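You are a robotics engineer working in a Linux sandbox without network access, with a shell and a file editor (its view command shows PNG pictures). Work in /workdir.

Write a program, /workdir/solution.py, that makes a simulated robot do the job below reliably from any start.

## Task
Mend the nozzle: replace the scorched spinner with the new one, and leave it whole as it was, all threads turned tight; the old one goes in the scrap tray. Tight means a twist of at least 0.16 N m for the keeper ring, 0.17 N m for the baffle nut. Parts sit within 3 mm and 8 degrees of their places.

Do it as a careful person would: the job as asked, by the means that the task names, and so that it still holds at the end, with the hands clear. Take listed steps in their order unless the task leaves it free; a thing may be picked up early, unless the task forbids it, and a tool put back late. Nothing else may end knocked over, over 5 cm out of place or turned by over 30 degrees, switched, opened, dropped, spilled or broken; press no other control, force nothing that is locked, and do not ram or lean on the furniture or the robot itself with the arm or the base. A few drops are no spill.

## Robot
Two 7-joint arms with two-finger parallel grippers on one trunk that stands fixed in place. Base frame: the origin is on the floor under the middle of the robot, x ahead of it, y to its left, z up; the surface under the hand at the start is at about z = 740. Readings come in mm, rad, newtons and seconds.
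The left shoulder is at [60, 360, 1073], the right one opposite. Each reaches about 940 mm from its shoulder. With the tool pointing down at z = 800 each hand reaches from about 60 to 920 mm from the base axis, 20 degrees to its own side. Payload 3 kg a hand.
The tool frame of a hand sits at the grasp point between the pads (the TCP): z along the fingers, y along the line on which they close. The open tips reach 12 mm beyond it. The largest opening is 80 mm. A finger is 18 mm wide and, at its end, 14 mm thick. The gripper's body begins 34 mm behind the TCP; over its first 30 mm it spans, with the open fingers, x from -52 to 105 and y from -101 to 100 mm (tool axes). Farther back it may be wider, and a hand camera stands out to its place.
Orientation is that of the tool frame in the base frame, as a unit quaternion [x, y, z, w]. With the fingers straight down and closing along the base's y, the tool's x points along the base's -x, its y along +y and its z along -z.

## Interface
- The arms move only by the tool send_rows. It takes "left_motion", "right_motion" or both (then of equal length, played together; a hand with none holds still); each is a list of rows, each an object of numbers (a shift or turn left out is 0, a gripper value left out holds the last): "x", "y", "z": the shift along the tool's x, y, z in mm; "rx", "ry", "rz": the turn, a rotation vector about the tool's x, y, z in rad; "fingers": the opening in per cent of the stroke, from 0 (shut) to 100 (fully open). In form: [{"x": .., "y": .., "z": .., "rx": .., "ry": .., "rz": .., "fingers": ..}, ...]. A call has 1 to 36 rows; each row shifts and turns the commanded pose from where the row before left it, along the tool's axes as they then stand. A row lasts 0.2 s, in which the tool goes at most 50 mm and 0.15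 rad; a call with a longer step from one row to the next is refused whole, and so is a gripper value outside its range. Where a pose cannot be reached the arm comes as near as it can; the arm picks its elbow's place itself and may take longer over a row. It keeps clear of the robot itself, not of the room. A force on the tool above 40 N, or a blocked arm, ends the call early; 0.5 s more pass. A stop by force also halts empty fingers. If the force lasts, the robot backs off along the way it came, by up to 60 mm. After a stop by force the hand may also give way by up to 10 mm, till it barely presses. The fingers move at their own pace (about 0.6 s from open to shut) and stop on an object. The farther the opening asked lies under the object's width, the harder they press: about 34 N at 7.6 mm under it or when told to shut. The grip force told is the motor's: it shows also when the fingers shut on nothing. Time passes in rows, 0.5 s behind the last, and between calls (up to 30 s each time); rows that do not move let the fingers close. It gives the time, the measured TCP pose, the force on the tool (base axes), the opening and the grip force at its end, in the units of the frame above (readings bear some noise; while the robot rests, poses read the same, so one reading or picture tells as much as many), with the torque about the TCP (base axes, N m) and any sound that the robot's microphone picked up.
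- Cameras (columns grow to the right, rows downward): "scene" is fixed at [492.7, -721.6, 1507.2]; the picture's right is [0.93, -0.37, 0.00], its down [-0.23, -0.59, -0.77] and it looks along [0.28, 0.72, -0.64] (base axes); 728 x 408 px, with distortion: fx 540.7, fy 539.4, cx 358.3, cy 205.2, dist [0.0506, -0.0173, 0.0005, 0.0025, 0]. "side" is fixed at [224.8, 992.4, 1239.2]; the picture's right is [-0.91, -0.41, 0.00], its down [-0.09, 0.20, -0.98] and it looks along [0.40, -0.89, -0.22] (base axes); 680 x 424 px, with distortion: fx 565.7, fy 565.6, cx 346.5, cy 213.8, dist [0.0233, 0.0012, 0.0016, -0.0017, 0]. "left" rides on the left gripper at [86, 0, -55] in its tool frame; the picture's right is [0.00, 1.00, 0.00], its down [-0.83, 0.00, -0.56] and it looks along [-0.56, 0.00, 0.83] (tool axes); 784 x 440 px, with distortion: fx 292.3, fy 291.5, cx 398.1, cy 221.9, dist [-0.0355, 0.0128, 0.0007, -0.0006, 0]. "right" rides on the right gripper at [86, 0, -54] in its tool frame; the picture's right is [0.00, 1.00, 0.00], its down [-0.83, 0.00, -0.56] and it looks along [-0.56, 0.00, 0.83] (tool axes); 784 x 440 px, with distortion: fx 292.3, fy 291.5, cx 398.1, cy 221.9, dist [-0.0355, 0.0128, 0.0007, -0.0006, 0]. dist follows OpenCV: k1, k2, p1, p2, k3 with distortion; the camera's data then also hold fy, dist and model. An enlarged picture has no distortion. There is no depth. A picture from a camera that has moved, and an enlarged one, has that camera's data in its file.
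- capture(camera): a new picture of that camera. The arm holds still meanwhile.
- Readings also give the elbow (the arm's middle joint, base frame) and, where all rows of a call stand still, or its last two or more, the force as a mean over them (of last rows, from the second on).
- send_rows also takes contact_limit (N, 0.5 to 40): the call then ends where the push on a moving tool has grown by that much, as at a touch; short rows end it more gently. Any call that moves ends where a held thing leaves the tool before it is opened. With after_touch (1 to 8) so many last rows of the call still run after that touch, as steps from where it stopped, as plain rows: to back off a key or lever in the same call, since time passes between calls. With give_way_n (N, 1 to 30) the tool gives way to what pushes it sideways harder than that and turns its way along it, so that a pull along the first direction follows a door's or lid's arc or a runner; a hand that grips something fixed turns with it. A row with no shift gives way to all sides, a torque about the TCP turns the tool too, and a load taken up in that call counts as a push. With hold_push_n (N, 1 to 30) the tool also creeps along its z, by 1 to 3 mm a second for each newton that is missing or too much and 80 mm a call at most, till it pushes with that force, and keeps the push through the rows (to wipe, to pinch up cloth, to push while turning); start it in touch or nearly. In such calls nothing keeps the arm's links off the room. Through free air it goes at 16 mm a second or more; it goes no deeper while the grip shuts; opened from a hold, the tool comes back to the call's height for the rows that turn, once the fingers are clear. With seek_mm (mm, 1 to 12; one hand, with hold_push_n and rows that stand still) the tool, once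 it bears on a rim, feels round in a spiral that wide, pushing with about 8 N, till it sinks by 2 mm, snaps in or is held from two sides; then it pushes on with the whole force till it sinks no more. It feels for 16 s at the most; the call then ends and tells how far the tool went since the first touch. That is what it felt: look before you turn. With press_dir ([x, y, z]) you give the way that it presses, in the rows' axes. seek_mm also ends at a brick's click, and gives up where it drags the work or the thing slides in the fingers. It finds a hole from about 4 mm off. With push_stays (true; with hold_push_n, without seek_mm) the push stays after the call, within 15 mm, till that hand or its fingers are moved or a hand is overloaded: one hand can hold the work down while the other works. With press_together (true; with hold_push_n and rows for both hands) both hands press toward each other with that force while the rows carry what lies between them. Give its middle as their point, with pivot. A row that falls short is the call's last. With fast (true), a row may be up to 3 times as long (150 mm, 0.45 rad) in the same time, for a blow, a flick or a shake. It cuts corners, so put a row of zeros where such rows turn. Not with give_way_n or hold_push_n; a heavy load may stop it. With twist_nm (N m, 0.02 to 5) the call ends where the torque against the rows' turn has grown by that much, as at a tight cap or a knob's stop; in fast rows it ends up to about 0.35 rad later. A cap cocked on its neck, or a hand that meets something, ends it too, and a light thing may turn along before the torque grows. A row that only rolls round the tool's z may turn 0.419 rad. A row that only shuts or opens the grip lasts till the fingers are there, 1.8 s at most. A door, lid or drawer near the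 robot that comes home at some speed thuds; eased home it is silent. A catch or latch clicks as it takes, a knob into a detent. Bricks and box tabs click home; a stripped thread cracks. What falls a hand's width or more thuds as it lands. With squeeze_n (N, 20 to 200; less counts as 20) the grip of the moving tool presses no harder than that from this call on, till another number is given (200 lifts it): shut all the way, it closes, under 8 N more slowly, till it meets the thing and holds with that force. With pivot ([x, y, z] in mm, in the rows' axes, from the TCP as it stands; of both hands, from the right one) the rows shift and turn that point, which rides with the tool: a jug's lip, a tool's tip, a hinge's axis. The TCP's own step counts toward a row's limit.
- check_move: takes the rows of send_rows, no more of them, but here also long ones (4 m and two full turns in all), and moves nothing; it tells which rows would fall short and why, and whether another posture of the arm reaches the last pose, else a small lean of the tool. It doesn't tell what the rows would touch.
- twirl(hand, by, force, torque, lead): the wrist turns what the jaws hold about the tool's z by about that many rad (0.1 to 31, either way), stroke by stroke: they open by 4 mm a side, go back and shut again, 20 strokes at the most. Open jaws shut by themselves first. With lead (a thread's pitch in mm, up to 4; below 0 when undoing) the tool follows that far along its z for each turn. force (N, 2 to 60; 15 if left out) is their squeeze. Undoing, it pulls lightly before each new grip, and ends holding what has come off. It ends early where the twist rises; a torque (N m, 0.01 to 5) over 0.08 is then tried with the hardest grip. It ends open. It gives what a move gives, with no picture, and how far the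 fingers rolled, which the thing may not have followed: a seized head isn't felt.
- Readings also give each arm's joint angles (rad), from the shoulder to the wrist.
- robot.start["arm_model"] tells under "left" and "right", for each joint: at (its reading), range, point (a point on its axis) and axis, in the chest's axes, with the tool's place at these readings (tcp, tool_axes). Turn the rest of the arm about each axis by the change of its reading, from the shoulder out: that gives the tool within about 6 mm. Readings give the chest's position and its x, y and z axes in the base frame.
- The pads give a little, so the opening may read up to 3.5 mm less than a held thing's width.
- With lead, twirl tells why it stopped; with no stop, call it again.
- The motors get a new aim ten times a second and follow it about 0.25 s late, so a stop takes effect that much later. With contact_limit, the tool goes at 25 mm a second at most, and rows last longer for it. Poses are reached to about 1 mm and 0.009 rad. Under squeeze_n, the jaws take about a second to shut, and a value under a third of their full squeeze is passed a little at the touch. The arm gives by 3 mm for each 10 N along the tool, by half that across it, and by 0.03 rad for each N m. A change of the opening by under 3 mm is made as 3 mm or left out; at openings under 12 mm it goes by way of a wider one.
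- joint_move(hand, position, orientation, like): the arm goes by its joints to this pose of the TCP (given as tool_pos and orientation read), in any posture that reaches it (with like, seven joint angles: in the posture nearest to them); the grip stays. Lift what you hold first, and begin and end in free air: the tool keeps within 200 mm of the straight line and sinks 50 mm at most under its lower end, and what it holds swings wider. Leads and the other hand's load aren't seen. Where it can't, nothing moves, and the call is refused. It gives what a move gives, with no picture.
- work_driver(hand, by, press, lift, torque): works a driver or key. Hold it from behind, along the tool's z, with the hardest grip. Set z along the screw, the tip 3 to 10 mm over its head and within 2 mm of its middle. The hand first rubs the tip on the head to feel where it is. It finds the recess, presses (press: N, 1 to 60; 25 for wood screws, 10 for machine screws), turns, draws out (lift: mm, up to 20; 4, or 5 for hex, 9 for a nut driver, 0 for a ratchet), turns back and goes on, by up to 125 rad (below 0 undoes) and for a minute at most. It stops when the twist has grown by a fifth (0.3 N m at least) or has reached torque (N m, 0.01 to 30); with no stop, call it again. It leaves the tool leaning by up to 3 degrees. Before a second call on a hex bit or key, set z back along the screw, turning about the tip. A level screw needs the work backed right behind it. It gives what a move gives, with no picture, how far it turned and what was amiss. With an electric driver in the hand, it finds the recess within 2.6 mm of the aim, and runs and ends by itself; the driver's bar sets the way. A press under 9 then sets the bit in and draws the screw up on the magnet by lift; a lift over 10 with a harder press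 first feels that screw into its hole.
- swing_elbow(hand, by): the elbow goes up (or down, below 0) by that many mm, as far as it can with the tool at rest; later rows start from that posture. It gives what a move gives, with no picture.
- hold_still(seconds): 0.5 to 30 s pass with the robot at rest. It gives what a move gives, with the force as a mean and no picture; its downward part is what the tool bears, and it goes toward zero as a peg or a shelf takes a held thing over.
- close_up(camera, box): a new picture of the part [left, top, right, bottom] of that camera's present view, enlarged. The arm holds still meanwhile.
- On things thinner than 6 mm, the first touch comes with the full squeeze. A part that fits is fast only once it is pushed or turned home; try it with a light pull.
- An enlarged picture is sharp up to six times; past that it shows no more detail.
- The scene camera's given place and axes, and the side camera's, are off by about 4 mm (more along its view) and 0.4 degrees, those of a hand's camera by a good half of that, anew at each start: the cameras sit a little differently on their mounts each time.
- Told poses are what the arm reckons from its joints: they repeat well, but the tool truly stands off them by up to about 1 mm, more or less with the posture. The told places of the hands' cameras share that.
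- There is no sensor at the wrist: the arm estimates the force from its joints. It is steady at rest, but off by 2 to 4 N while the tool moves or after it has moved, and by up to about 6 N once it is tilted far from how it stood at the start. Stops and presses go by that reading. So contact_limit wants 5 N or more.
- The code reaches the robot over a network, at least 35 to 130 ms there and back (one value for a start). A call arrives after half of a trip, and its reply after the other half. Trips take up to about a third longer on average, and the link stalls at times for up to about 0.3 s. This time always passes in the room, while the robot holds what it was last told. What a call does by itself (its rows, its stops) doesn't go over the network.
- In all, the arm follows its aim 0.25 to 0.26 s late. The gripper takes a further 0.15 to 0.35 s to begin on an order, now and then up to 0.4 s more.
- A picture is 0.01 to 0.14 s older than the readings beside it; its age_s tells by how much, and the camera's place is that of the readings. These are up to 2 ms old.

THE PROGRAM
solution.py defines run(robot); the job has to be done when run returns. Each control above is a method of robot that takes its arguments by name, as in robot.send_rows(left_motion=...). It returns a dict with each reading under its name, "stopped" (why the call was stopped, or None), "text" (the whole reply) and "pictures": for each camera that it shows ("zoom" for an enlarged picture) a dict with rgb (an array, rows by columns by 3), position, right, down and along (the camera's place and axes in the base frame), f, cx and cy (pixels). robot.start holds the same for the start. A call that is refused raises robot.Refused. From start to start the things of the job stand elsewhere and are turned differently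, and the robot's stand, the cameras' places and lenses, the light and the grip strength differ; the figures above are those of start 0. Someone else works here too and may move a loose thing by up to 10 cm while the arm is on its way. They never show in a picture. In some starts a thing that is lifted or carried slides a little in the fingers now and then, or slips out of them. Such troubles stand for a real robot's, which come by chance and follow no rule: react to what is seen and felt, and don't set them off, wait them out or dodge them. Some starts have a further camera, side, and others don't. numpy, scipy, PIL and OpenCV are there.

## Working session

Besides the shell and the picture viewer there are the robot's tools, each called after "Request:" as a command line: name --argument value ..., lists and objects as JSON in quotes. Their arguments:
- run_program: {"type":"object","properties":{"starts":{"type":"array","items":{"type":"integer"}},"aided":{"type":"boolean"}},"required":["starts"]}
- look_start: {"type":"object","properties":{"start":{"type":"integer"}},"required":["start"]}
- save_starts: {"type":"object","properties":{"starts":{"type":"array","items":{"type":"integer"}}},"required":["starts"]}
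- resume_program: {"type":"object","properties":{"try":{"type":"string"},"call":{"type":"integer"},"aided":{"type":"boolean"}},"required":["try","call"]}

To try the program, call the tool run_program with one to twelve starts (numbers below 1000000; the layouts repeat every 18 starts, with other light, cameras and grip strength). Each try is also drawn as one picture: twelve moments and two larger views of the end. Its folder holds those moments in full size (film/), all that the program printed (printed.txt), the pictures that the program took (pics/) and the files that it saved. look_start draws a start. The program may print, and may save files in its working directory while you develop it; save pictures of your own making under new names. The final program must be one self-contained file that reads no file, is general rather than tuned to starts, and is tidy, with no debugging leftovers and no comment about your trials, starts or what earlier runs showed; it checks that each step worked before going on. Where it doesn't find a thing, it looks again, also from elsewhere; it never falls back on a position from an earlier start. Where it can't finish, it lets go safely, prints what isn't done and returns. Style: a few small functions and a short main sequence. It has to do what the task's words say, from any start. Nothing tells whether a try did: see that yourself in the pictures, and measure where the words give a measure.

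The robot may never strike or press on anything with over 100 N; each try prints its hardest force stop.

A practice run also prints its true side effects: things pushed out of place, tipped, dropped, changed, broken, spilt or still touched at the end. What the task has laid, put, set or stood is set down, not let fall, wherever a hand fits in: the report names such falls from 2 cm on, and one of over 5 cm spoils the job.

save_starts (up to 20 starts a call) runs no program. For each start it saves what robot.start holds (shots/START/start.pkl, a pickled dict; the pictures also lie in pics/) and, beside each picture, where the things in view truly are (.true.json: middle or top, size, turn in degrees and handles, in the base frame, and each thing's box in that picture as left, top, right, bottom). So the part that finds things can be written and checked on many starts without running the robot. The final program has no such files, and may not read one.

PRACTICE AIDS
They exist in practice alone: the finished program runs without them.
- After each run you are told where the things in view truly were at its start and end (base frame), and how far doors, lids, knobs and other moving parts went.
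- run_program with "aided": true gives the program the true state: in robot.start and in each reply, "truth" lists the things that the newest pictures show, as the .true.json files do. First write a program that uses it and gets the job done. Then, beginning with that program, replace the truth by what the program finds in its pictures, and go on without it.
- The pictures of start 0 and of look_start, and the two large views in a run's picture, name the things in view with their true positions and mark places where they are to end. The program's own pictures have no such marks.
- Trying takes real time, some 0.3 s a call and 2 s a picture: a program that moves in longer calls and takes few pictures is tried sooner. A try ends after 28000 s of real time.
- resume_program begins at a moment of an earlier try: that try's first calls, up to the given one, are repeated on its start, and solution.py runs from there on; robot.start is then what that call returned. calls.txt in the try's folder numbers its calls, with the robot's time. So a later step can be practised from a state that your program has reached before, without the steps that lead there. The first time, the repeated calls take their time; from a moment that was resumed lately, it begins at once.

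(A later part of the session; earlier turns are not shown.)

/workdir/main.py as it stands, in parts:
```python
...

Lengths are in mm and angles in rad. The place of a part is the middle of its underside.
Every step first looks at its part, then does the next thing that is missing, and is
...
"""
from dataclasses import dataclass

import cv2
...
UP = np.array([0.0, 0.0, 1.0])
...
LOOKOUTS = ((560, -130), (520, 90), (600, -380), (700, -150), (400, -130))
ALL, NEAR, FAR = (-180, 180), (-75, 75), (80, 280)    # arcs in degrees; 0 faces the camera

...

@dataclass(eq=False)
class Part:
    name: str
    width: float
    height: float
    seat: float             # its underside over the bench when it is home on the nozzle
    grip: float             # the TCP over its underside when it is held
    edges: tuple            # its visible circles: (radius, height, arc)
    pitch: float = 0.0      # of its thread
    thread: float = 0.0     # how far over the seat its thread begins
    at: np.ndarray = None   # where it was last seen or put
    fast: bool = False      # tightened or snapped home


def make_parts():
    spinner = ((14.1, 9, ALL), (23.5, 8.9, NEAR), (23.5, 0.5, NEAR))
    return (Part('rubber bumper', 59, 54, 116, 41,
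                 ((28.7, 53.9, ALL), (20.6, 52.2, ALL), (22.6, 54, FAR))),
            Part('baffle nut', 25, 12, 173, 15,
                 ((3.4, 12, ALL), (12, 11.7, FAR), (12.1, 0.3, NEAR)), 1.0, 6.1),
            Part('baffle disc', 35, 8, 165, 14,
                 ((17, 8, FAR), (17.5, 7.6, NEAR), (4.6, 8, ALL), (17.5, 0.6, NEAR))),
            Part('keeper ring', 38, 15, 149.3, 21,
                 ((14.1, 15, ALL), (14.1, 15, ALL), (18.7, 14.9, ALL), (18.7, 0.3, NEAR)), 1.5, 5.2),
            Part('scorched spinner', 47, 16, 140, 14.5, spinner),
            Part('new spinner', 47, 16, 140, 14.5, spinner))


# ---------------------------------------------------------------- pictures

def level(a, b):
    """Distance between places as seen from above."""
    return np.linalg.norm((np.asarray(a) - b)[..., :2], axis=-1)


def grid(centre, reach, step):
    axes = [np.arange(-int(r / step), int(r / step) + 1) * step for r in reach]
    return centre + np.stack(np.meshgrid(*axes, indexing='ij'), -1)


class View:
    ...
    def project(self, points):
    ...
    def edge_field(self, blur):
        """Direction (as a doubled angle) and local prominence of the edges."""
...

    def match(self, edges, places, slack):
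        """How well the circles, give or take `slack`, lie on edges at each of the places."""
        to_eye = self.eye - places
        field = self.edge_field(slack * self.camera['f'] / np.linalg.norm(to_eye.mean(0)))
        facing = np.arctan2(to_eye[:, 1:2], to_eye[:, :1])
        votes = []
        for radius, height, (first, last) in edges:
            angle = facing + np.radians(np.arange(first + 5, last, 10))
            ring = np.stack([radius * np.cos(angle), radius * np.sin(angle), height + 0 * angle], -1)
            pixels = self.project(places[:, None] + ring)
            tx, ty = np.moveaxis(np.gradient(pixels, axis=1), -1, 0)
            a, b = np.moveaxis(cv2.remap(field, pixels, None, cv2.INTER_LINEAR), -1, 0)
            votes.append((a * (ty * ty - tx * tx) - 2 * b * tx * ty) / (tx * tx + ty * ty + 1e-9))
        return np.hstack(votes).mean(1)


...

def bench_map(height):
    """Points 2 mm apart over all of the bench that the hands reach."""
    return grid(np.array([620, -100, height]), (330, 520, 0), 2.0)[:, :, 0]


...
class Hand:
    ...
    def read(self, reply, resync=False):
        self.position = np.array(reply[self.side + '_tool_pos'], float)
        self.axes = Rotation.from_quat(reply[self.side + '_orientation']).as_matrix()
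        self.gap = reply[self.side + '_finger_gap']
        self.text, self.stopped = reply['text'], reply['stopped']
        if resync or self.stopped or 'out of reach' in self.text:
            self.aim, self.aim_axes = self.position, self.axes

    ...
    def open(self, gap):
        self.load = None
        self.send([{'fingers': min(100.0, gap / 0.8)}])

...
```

View /workdir/o.png

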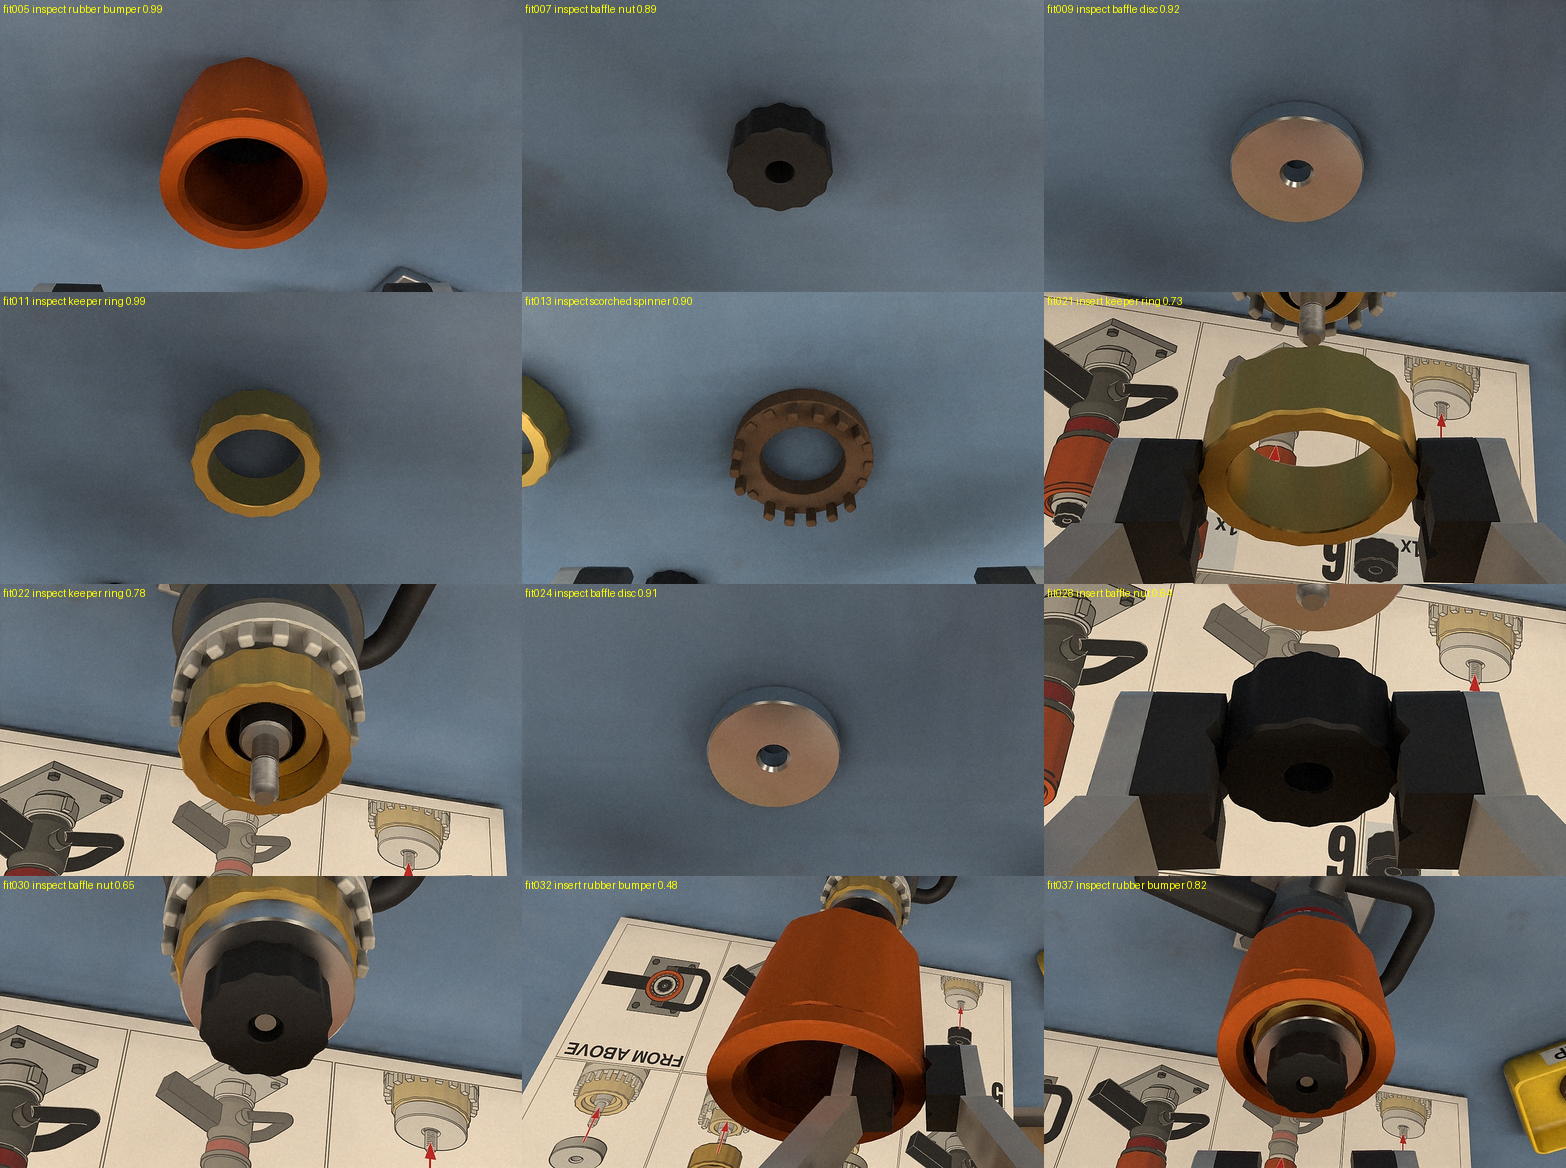

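```bash
cd /workdir && for f in e8 e9 e10 e11; do echo "--- $f"; cat $f.py | head -50; done; for r in 013 014 015 016; do echo "== $r"; cut -c1-220 runs/${r}_start0/printed.txt | tail -45; done
```

```text
--- e8
def run(robot):
    a=Arm(robot,'right'); a.show('start')
    Z=np.array([0,0,1.]); N=np.array([760,-190,0.])
    def ty(name):
        r=robot.capture(camera='right'); T=r['truth']; T=T['things'] if isinstance(T,dict) else T
        return [(t['yaw'],t['centre'][2]) for t in T if t['name']==name]
    def probe(name,n,step):
        for i in range(n):
            a.rows([{'rz':step},{},{}]); L=a.last
            print('  rz %.3f yaw %.3f Tz %.2f'%((i+1)*step,a.yaw(a.pose()[1]),L['right_wrist_torque'][2]),ty(name) if i%3==2 else '', L.get('heard',''),L['stopped'] or '')
    name='keeper ring'
    a.go(N+935*Z,2.5); a.go(N+909*Z); a.grip(0,squeeze_n=200); print(ty(name))
    probe(name,9,0.012)
    a.grip(55)
    for tq in (0.35,0.5,0.7,1.0):
        a.twirl(by=3,lead=1.5,force=30,torque=tq); print(ty(name))
--- e9
def run(robot):
    a=Arm(robot,'right'); a.show=lambda *x:None
    Z=np.array([0,0,1.]); N=np.array([760,-190,0.])
    def sn(name,P,w):
        pic=dict(robot.start['pictures']['right']) if 0 else None
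        snap(a,name,P,w)
    a.go(a.cp*[1,1,0]+960*Z)
    a.go(N+960*Z,0,fingers=100)
    for k,y in enumerate([0,1.57,3.14,-1.57]):
        a.go(N+945*Z,y); a.go(N+940*Z,y); sn('bare%d'%k,N+900*Z,220)
    a.go(N+1080*Z,0)
    for k,(dx,dy) in enumerate([(-100,0),(-100,-180),(-140,180),(-250,0),(-60,-100),(-330,-100)]):
        a.go(N+[dx,dy,1080],0,pitch=0.3); sn('over%d'%k,N+800*Z,400)
    for nm,P,h,w in [('new',[686,-49],756,240),('old',[520,-291],756,240),('keep',[520,-191],755,220),('disc',[600,-150],748,200),('nut',[599,-230],752,180),('bump',[601,-331],794,300)]:
        P=np.array([*P,0.]); a.go(a.cp*[1,1,0]+960*Z); a.go(P+960*Z,0)
        for k,y in enumerate([0,1.57,3.14]):
            top=830 if nm!='new' else 900
            a.go(P+top*Z,y)
            if k==0 and nm!='bump': a.go(P+(h+30)*Z)
            sn('%s%d'%(nm,k),P+(h-4)*Z,w*(1 if k==0 or nm=='bump' else .8)); a.go(P+top*Z)
    a.go(a.cp*[1,1,0]+960*Z); a.go([480,-50,960],0,fingers=0); a.go([480,-50,765]); a.go([480,-50,740],step=2,contact_limit=6); print('touch shut',a.pose(),a.last['right_ft_force'])
    a.go([480,-50,775],fingers=50); a.go([480,-50,765]); a.go([480,-50,740],step=2,contact_limit=6); print('touch open',a.pose(),a.last['right_ft_force'])
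    a.go([480,-50,960],fingers=0); a.go(N+960*Z);a.go(N+945*Z); a.go(N+920*Z,step=2,contact_limit=6); print('touch stem',a.pose(),a.last['right_ft_force']); a.go(N+960*Z)
--- e10

def truth(a,name):
    r=a.r.capture(camera=a.h); T=(r['truth']['things'] if isinstance(r['truth'],dict) else r['truth'])
    return [np.array(t['centre']) for t in T if t['name']==name][0]
def run(robot):
    a=Arm(robot,'right'); a.show('start')
    Z=np.array([0,0,1.]); Y=np.array([0,1.,0]); N=np.array([760,-190,0.]); P=truth(a,'rubber bumper')*[1,1,0]
    a.go(P+1000*Z); a.go(N+1000*Z,fingers=50)
    for yaw,off in [(0,[1.5,1.5,0]),(1.57,[1.5,1.5,0]),(3.14,[-1.5,-1.5,0]),(-1.57,[-1.5,-1.5,0]),(0,[0,-1,0]),(1.57,[0,0,0])]:
        a.go(N+off+945*Z,yaw); a.go(N+off+926*Z,step=10); a.grip(0,squeeze_n=40); a.rows([{}]*3); a.show('held'); a.grip(40); a.go(N+off+945*Z)
    a.go(N+1000*Z,0); a.go(P+1000*Z,fingers=25/.8)
    G=P+25.5*Y
    a.go(G+830*Z); a.go(G+815*Z); snap(a,'w0',P+790*Z,400); a.go(G+794*Z,step=5,contact_limit=6); a.grip(0,squeeze_n=40); snap(a,'w1',P+790*Z,400)
    a.go(G+820*Z,step=5); snap(a,'w2',P+815*Z,400); a.go(G+1010*Z); G=N+25.5*Y; a.go(G+1010*Z); a.go(G+990*Z); snap(a,'w3',N+980*Z,400)
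    for z in (975,965,955,948,942):
        a.go(G+z*Z,step=3,contact_limit=8)
        if a.last['stopped']: break
    snap(a,'w4',N+930*Z,400); a.grip(20); snap(a,'w5',N+930*Z,400); a.go(G+980*Z); a.go(N+980*Z,fingers=100); snap(a,'w6',N+920*Z,400)
    B=truth(a,'rubber bumper'); print(B)
    a.go(N+(B[2]+27)*Z,step=5); a.grip(56); snap(a,'w7',N+920*Z,400);a.grip(0); snap(a,'w8',N+920*Z,400)
    a.go(N+900*Z,step=1,contact_limit=25); snap(a,'w9',N+910*Z,400); a.grip(80); a.go(N+960*Z); snap(a,'w10',N+910*Z,300)
--- e11

def run(robot):
    a=Arm(robot,'right'); b=Arm(robot,'left')
    b.go([560,330,1100],0)
    a.go([560,-120,1000],0,fingers=80)
    b.go([560,300,960],-1.571,pitch=-0.9)
    for k,y in enumerate([0,1.571,3.14,-1.571]):
        a.go([560,-120,1000],y)
        pic=robot.capture(camera='left')['pictures']['left']
        z=zoom(robot,'left',pic,a.cp+[0,0,90],420); z['tool']=a.pose(); save('h%d'%k,z)
    q=a.plan([1000,-120,1000],0,step=50)
    r=robot.check_move(right_motion=[{'x':0,'y':-100,'z':50}]); print(r)
    r=robot.check_move(right_motion=[{'x':0,'y':100,'z':50},{'x':0,'y':600,'z':50}]); print(r)
    r=robot.check_move(right_motion=[{'x':0,'y':-600,'z':50}]); print(r)
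    r=robot.check_move(right_motion=[{'rz':1.0}]); print(r)
== 013
   >> right hand out of reach, approached as far as the arm can: row 12 (row 12: the arm is stretched; short by 7.0 mm and 0.087 rad)
Traceback (most recent call last):
  File "solution.py", line 94, in run
    a.go(N+1080*Z,0,pitch=0.55)
    ~~~~^^^^^^^^^^^^^^^^^^^^^^^
  File "solution.py", line 42, in go
    if not k and np.linalg.norm(s.pose()[0]-p)>5: raise RuntimeError('short')
                                                  ^^^^^^^^^^^^^^^^^^^^^^^^^^^
RuntimeError: short
== 014
   >> stopped in row 9 touch
touch shut (array([480.4, -49.5, 752.5]), array([[-1.   ,  0.006, -0.002],
       [ 0.006,  1.   ,  0.002],
       [ 0.002,  0.002, -1.   ]])) [0.4, 0.1, 3.0]
   >> stopped in row 9 touch
touch open (array([480.3, -50. , 752.6]), array([[-1.   ,  0.002, -0.   ],
       [ 0.002,  1.   , -0.006],
       [-0.   , -0.006, -1.   ]])) [0.7, -0.4, 1.8]
   >> stopped in row 8 touch
touch stem (array([ 760.7, -190.2,  935.4]), array([[-1.   ,  0.002,  0.002],
       [ 0.002,  1.   ,  0.002],
       [-0.002,  0.002, -1.   ]])) [0.0, -0.2, 2.2]
== 015
grip 40 | t 781.7 p [ 759.9 -191.8  926.2] yaw -0.002 tilt [ 0.004 -0.   ] F [2.0, 1.0, 1.2] T [-0.13, 0.37, 0.16] gap 40.1 0.0 
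go [ 760. -191.  945.] | t 782.7 p [ 759.5 -191.4  945.3] yaw -0.002 tilt [ 0.004 -0.   ] F [0.8, 0.7, 1.3] T [0.03, 0.4, 0.01] gap 40.1 0.1 
go [ 760. -190.  945.] | t 785.7 p [ 760.3 -190.4  945.4] yaw 1.574 tilt [-0.001 -0.001] F [1.0, 0.0, 0.3] T [-0.05, 0.31, 0.06] gap 40.1 0.0 
go [ 760. -190.  926.] | t 786.7 p [ 760.1 -190.   926.6] yaw 1.571 tilt [-0.001 -0.001] F [2.0, 0.4, 3.0] T [0.0, 0.43, 0.31] gap 40.1 0.0 
grip 0 | t 787.9 p [ 760.1 -189.9  926.3] yaw 1.571 tilt [-0.001 -0.001] F [0.0, 0.1, 3.8] T [-0.03, 0.51, 0.3] gap 24.1 33.7 
held | t 789.1 p [ 760.1 -189.9  926.3] yaw 1.571 tilt [-0.001 -0.001] F [1.5, 1.3, 2.6] T [0.02, 0.3, 0.3] gap 24.1 33.7 
grip 40 | t 790.3 p [ 760.1 -189.9  926.2] yaw 1.571 tilt [-0.001 -0.001] F [2.1, 1.0, 2.6] T [-0.03, 0.47, 0.31] gap 40.1 0.1 
go [ 760. -190.  945.] | t 791.1 p [ 759.7 -190.3  944.2] yaw 1.571 tilt [-0.001 -0.001] F [1.1, 2.0, 0.2] T [-0.14, 0.25, 0.19] gap 40.1 0.0 
go [ 760. -190. 1000.] | t 794.1 p [ 760.1 -189.1  999.8] yaw 0.002 tilt [0.004 0.004] F [-1.4, 1.1, 0.8] T [-0.09, -0.02, -0.09] gap 40.1 0.1 
go [ 601. -331. 1000.] | t 796.7 p [ 602.2 -331.  1000.4] yaw -0.002 tilt [-0.002  0.   ] F [-0.4, 0.6, 3.2] T [-0.17, 0.1, 0.08] gap 25.1 0.0 
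go [ 601.  -305.5  830. ] | t 799.1 p [ 599.8 -306.3  831. ] yaw -0.002 tilt [-0.002  0.   ] F [1.7, 1.1, 1.0] T [0.16, 0.35, 0.28] gap 25.1 0.1 
go [ 601.  -305.5  815. ] | t 799.9 p [ 600.7 -305.2  815.1] yaw -0.004 tilt [-0.004  0.   ] F [2.2, 1.6, 2.7] T [-0.12, 0.28, 0.23] gap 25.1 0.0 
w0 [('rubber bu', 601, -331, 767, -20, 0)]
go [ 601.  -305.5  794. ] | t 802.1 p [ 600.3 -305.6  793.9] yaw -0.002 tilt [-0.004  0.   ] F [2.4, -0.5, 2.6] T [-0.01, 0.3, 0.16] gap 25.1 0.1 
grip 0 | t 803.3 p [ 600.3 -305.4  794.1] yaw -0.002 tilt [-0.002  0.002] F [1.3, 0.4, 2.9] T [0.0, 0.18, 0.15] gap 9.2 33.8 
w1 [('rubber bu', 601, -330, 768, -20, 1)]
go [ 601.  -305.5  820. ] | t 806.1 p [ 600.  -305.7  820. ] yaw -0.002 tilt [-0.004  0.   ] F [1.0, 1.6, -0.3] T [-0.17, 0.33, -0.06] gap 9.2 34.0 
w2 [('rubber bu', 600, -331, 794, -20, 2)]
go [ 601.  -305.5 1010. ] | t 809.1 p [ 600.1 -305.6 1009.5] yaw -0.002 tilt [ 0.004 -0.   ] F [2.1, 1.7, -0.7] T [-0.06, 0.38, 0.06] gap 9.2 33.9 
go [ 760.  -164.5 1010. ] | t 810.9 p [ 760.  -163.5 1009.9] yaw -0.002 tilt [ 0.004 -0.   ] F [-0.2, 0.7, 1.6] T [-0.07, 0.1, 0.06] gap 9.2 34.5 
go [ 760.  -164.5  990. ] | t 811.7 p [ 760.3 -164.2  990.5] yaw -0.002 tilt [ 0.004 -0.   ] F [-1.1, 1.1, 0.5] T [-0.15, 0.05, 0.18] gap 9.1 34.1 
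w3 [('rubber bu', 761, -190, 964, -20, 2)]
go [ 760.  -164.5  975. ] | t 814.2 p [ 759.1 -163.8  974.8] yaw -0.002 tilt [ 0.004 -0.   ] F [0.3, 0.5, 3.7] T [-0.13, 0.17, 0.21] gap 9.1 34.8 
go [ 760.  -164.5  965. ] | t 815.6 p [ 759.8 -163.6  964.7] yaw -0.002 tilt [ 0.004 -0.   ] F [1.6, 2.1, 3.6] T [-0.28, 0.42, 0.32] gap 9.1 33.9 
go [ 760.  -164.5  955. ] | t 817.0 p [ 759.5 -164.   954.7] yaw -0.002 tilt [ 0.004 -0.   ] F [2.9, 0.2, 2.0] T [0.1, 0.39, 0.19] gap 9.1 34.0 
go [ 760.  -164.5  948. ] | t 818.2 p [ 759.6 -163.9  948.2] yaw -0.002 tilt [ 0.002 -0.   ] F [0.3, 2.4, 3.6] T [-0.17, 0.27, 0.33] gap 9.1 33.8 
go [ 760.  -164.5  942. ] | t 819.3 p [ 759.7 -164.1  941.8] yaw -0.002 tilt [ 0.002 -0.   ] F [1.1, 1.9, 1.4] T [-0.13, 0.19, 0.34] gap 9.1 34.2 
w4 [('baffle di', 761, -190, 909, -13, 0), ('keeper ri', 760, -190, 897, -11, 0), ('baffle nu', 760, -190, 919, 63, 0), ('rubber bu', 760, -189, 916, -20, 2)]
grip 20 | t 821.1 p [ 759.8 -164.1  941.7] yaw -0.002 tilt [-0.006  0.004] F [1.3, 0.4, 1.4] T [-0.03, 0.27, 0.27] gap 20.1 0.1 
w5 [('baffle di', 761, -190, 909, -13, 0), ('keeper ri', 760, -190, 897, -11, 0), ('baffle nu', 760, -190, 919, 63, 0)]
go [ 760.  -164.5  980. ] | t 822.4 p [ 759.8 -164.2  979.8] yaw -0.002 tilt [-0.006  0.004] F [0.5, 1.3, -0.7] T [-0.1, 0.19, 0.22] gap 20.1 0.0 
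go [ 760. -190.  980.] | t 823.8 p [ 759.9 -190.4  980.2] yaw -0.002 tilt [0.002 0.002] F [2.2, -0.8, 1.1] T [0.05, 0.45, 0.17] gap 80.0 0.0 
w6 [('spinner', 760, -189, 888, -42, 0), ('baffle di', 761, -190, 909, -13, 0), ('keeper ri', 760, -190, 897, -11, 0), ('baffle nu', 760, -190, 919, 63, 0), ('rubber bu', 760, -190, 884, -11, 0)]
[ 760. -190.  884.]
go [ 760. -190.  911.] | t 828.0 p [ 760.1 -190.4  911.4] yaw -0.002 tilt [ 0.002 -0.   ] F [1.2, 0.6, 2.1] T [-0.04, 0.19, 0.18] gap 80.0 0.1 
grip 56 | t 829.1 p [ 760.  -190.4  911.4] yaw -0.002 tilt [ 0.002 -0.   ] F [1.4, 0.5, 2.0] T [-0.09, 0.23, 0.22] gap 57.8 5.9 
w7 [('spinner', 760, -190, 888, -41, 0), ('baffle di', 761, -190, 909, -13, 0), ('keeper ri', 760, -190, 897, -11, 0), ('baffle nu', 760, -190, 919, 63, 0), ('rubber bu', 760, -190, 884, -11, 0)]
grip 0 | t 831.3 p [ 760.  -190.4  911.5] yaw -0.002 tilt [ 0.002 -0.   ] F [1.4, 0.5, 1.9] T [-0.1, 0.23, 0.23] gap 57.2 32.5 
w8 [('spinner', 760, -190, 888, -41, 0), ('baffle di', 761, -190, 909, -13, 0), ('keeper ri', 760, -190, 897, -11, 0), ('baffle nu', 760, -190, 919, 63, 0), ('rubber bu', 760, -190, 884, -11, 0)]
go [ 760. -190.  900.] | t 834.9 p [ 759.7 -189.8  910.1] yaw -0.002 tilt [ 0.004 -0.002] F [-5.7, -2.2, 18.2] T [-0.1, 0.61, 0.23] gap 57.2 32.0 
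   >> heard: snap
w9 [('spinner', 760, -190, 888, -41, 0), ('baffle di', 761, -190, 909, -13, 0), ('keeper ri', 760, -190, 897, -11, 0), ('baffle nu', 760, -190, 919, 63, 0), ('rubber bu', 760, -190, 883, -11, 0)]
grip 80 | t 837.2 p [ 760.8 -190.4  910.1] yaw -0.002 tilt [ 0.004 -0.002] F [2.2, -0.4, 2.1] T [0.04, 0.41, 0.29] gap 80.0 0.0 
go [ 760. -190.  960.] | t 838.2 p [ 760.4 -189.8  960.2] yaw -0.002 tilt [ 0.004 -0.002] F [0.8, -0.1, 1.7] T [0.09, 0.2, 0.12] gap 80.0 0.1 
w10 [('spinner', 760, -190, 888, -41, 0), ('baffle di', 761, -190, 909, -13, 0), ('keeper ri', 760, -190, 897, -11, 0), ('baffle nu', 760, -190, 919, 63, 0), ('rubber bu', 760, -190, 883, -11, 0)]
== 016
go [ 560  330 1100] | t 2.6 p [ 560.1  329.8 1100.2] yaw -0.000 tilt [0. 0.] F [1.4, -0.4, -0.2] T [-0.09, -0.01, 0.03] gap 80.0 0.1 
go [ 560 -120 1000] | t 4.6 p [ 559.8 -120.  1000.3] yaw 0.000 tilt [-0.002 -0.002] F [-0.7, -0.5, 1.0] T [0.03, -0.04, 0.17] gap 64.0 0.1 
go [560 300 960] | t 9.6 p [559.8 299.6 960.7] yaw -1.568 tilt [ 0.001 -0.783] F [2.6, 1.3, -1.9] T [-0.43, -0.11, -0.17] gap 80.0 0.1 
go [ 560 -120 1000] | t 10.4 p [ 559.6 -119.9  999.9] yaw 0.000 tilt [0. 0.] F [0.5, -0.2, 1.3] T [-0.02, 0.18, 0.12] gap 64.0 0.0 
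go [ 560 -120 1000] | t 13.8 p [ 559.6 -119.6 1000.1] yaw 1.576 tilt [-0.004 -0.001] F [0.1, 1.7, 1.7] T [0.01, 0.17, 0.09] gap 64.0 0.0 
go [ 560 -120 1000] | t 17.4 p [ 559.9 -120.   999.9] yaw 3.138 tilt [0.006 0.006] F [-0.1, 0.9, 0.7] T [-0.06, 0.11, 0.07] gap 64.0 0.1 
go [ 560 -120 1000] | t 25.2 p [ 560.  -120.3  999.9] yaw -1.576 tilt [-0.004 -0.001] F [0.8, 0.2, 1.3] T [0.09, 0.21, 0.12] gap 64.0 0.1 
{'stopped': None, 'text': 'every row is in reach', 'every row is in reach': '', 'truth': [{'name': 'spinner', 'centre': [686.0, -49.0, 748.0], 'size': [47.0, 47.0, 16.0], 'yaw': -42.0, 'tilt': 0, 'foot_top_z': [740.0, 75
{'stopped': None, 'text': 'right hand would fall short: row 2 (row 2: the arm is stretched; short by 433.0 mm and 0.0 rad; no clear posture reaches the last pose from here)', 'right hand would fall short': 'row 2 (row 2:
{'stopped': None, 'text': 'right hand would fall short: row 1 (row 1: joint 2, 4, 7 at its end (1 is at the shoulder); short by 141.0 mm and 0.0 rad; another posture of the arm reaches the last pose)', 'right hand would 
{'stopped': None, 'text': 'right hand would fall short: row 1 (row 1: joint 7 at its end (1 is at the shoulder); short by 0.0 mm and 0.14 rad; another posture of the arm reaches the last pose)', 'right hand would fall sh
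```

```bash
cd /workdir && cp main.py main_v1.py && python3 - <<'EOF'
s=open('main.py').read()
def rep(a,b,n=1):
    global s
    assert s.count(a)>=1,a
    s=s.replace(a,b) if n==0 else s.replace(a,b,n)
def between(a,b,new):
    global s
    i=s.index(a); j=s.index(b,i); s=s[:i]+new+s[j:]

rep("from dataclasses import dataclass\n","from dataclasses import dataclass, field, replace\n")
rep("The place of a part is the middle of its underside.","The place of a part is the point under its middle, and\nits axis is the way its top points.")
rep("ALL, NEAR, FAR =","""LEANS = (0.0, 0.35, -0.35, -0.45, 0.7, 0.95)    # as far as the hand can lean near the bench
LYING = [np.array([np.cos(turn), np.sin(turn), 0]) for turn in np.radians(range(0, 360, 10))]
ALL, NEAR, FAR =""")
between("@dataclass(eq=False)\nclass Part","# ---------------------------------------------------------------- pictures",'''@dataclass(eq=False)
class Part:
    name: str
    width: float
    height: float
    seat: float             # its underside over the bench when it is home on the nozzle
    grip: float             # the TCP over its underside when it is held
    top: tuple              # the circles that show from above: (radius, height, arc)
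    under: tuple = None     # those that show when it is upside down, if they differ
    pitch: float = 0.0      # of its thread
    thread: float = 0.0     # how far over the seat its thread begins
    at: np.ndarray = None   # where it was last seen or put
    axis: np.ndarray = field(default_factory=UP.copy)
    fast: bool = False      # tightened or snapped home

    def middle(self, axis):
        """From its place to its middle."""
        return (abs(axis[2]) * self.height + np.hypot(*axis[:2]) * self.width) / 2 * UP

    def edges(self, places, axis, eye):
        """Points along each edge that the eye would see, for each of the places."""
        middles, circles = places + self.middle(axis), self.top
        if (eye - middles.mean(0)) @ axis < 0:
            axis, circles = -axis, self.under or self.top
        side = np.cross(axis, eye - middles)[:, None]
        side /= np.linalg.norm(side, axis=-1, keepdims=True)
        bases, front = (middles - self.height / 2 * axis)[:, None], np.cross(side, axis)
        for radius, height, (first, last) in circles:
            angle = np.radians(np.arange(first + 5, last, 10))[:, None]
            yield bases + height * axis + radius * (np.cos(angle) * front + np.sin(angle) * side)
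        if axis[2] == 0:
            for flank in (side, -side):
                yield bases + self.width / 2 * flank + np.linspace(1, self.height - 1, 18)[:, None] * axis


@dataclass
class Load:
    """A part in the fingers: their gap, and its middle and axis in the tool frame."""
    part: Part
    gap: float
    middle: np.ndarray
    axis: np.ndarray


def make_parts():
    teeth = ((14.1, 9, ALL), (23.5, 8.9, NEAR), (23.5, 0.5, NEAR))
    back = ((14.1, 16, ALL), (23.5, 15.9, ALL), (23.5, 7.5, NEAR))
    return (Part('rubber bumper', 59, 54, 116, 41,
                 ((28.7, 53.9, ALL), (20.6, 52.2, ALL), (22.6, 54, FAR)),
                 ((28.7, 53.9, ALL), (24.5, 54, ALL))),
            Part('baffle nut', 25, 12, 173, 15,
                 ((3.4, 12, ALL), (12, 11.7, FAR), (12.1, 0.3, NEAR)), pitch=1.0, thread=6.1),
            Part('baffle disc', 35, 8, 165, 14,
                 ((17, 8, FAR), (17.5, 7.6, NEAR), (4.6, 8, ALL), (17.5, 0.6, NEAR))),
            Part('keeper ring', 38, 15, 149.3, 21,
                 ((14.1, 15, ALL), (14.1, 15, ALL), (18.7, 14.9, ALL), (18.7, 0.3, NEAR)),
                 pitch=1.5, thread=5.2),
            Part('scorched spinner', 47, 16, 140, 14.5, teeth, back),
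            Part('new spinner', 47, 16, 140, 14.5, teeth, back))


''')
between("    def match(self, edges","def bench_map",'''    def match(self, part, axis, places, slack):
        """How well the part, give or take `slack`, lies on edges at each of the places."""
        field = self.edge_field(slack * self.camera['f'] / np.linalg.norm(self.eye - places.mean(0)))
        votes = []
        for points in part.edges(places, axis, self.eye):
            pixels = self.project(points)
            tx, ty = np.moveaxis(np.gradient(pixels, axis=1), -1, 0)
            a, b = np.moveaxis(cv2.remap(field, pixels, None, cv2.INTER_LINEAR), -1, 0)
            votes.append((a * (ty * ty - tx * tx) - 2 * b * tx * ty) / (tx * tx + ty * ty + 1e-9))
        return np.hstack(votes).mean(1)


def fit(views, part, guess, reach, axis=UP):
    """The score and the place where the part fits best, within `reach` (x, y, z) of the guess."""
    best, near = np.asarray(guess), reach
    for step in (1.0, 0.4, 0.15):
        places = grid(best, near, step).reshape(-1, 3)
        places = places[(np.abs(places - guess) <= np.add(reach, 0.01)).all(1)]
        scores = np.mean([view.match(part, axis, places, step) for view in views], 0)
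        best, near = places[scores.argmax()], np.minimum(reach, 2.5 * step)
    return scores.max(), best


''')
open('main.py','w').write(s)
EOF
grep -n "edges\|fit(" main.py
```

```text
63:    def edges(self, places, axis, eye):
143:        """Direction (as a doubled angle) and local prominence of the edges."""
153:        """How well the part, give or take `slack`, lies on edges at each of the places."""
156:        for points in part.edges(places, axis, self.eye):
164:def fit(views, part, guess, reach, axis=UP):
194:    tops = bench_map(height + part.edges[0][1])
200:        scores = view.match(part.edges, places, 2.0)
478:            place, score = fit([view], part.edges, guess, (6, 6, 4))
480:                part.at = fit([view], part.edges, [*place[:2], height], (6, 6, 0))[0]
495:    place, score = fit([view], part.edges, guess, reach)
530:    edges = bumper.edges + tuple((r, h + nut.seat - bumper.seat, arc) for r, h, arc in nut.edges[:1])
533:    seen, score = fit(views, edges, bumper.at, (9, 9, 6))
649:    place, score = fit([view], part.edges, guess, (9, 3, 9))
```

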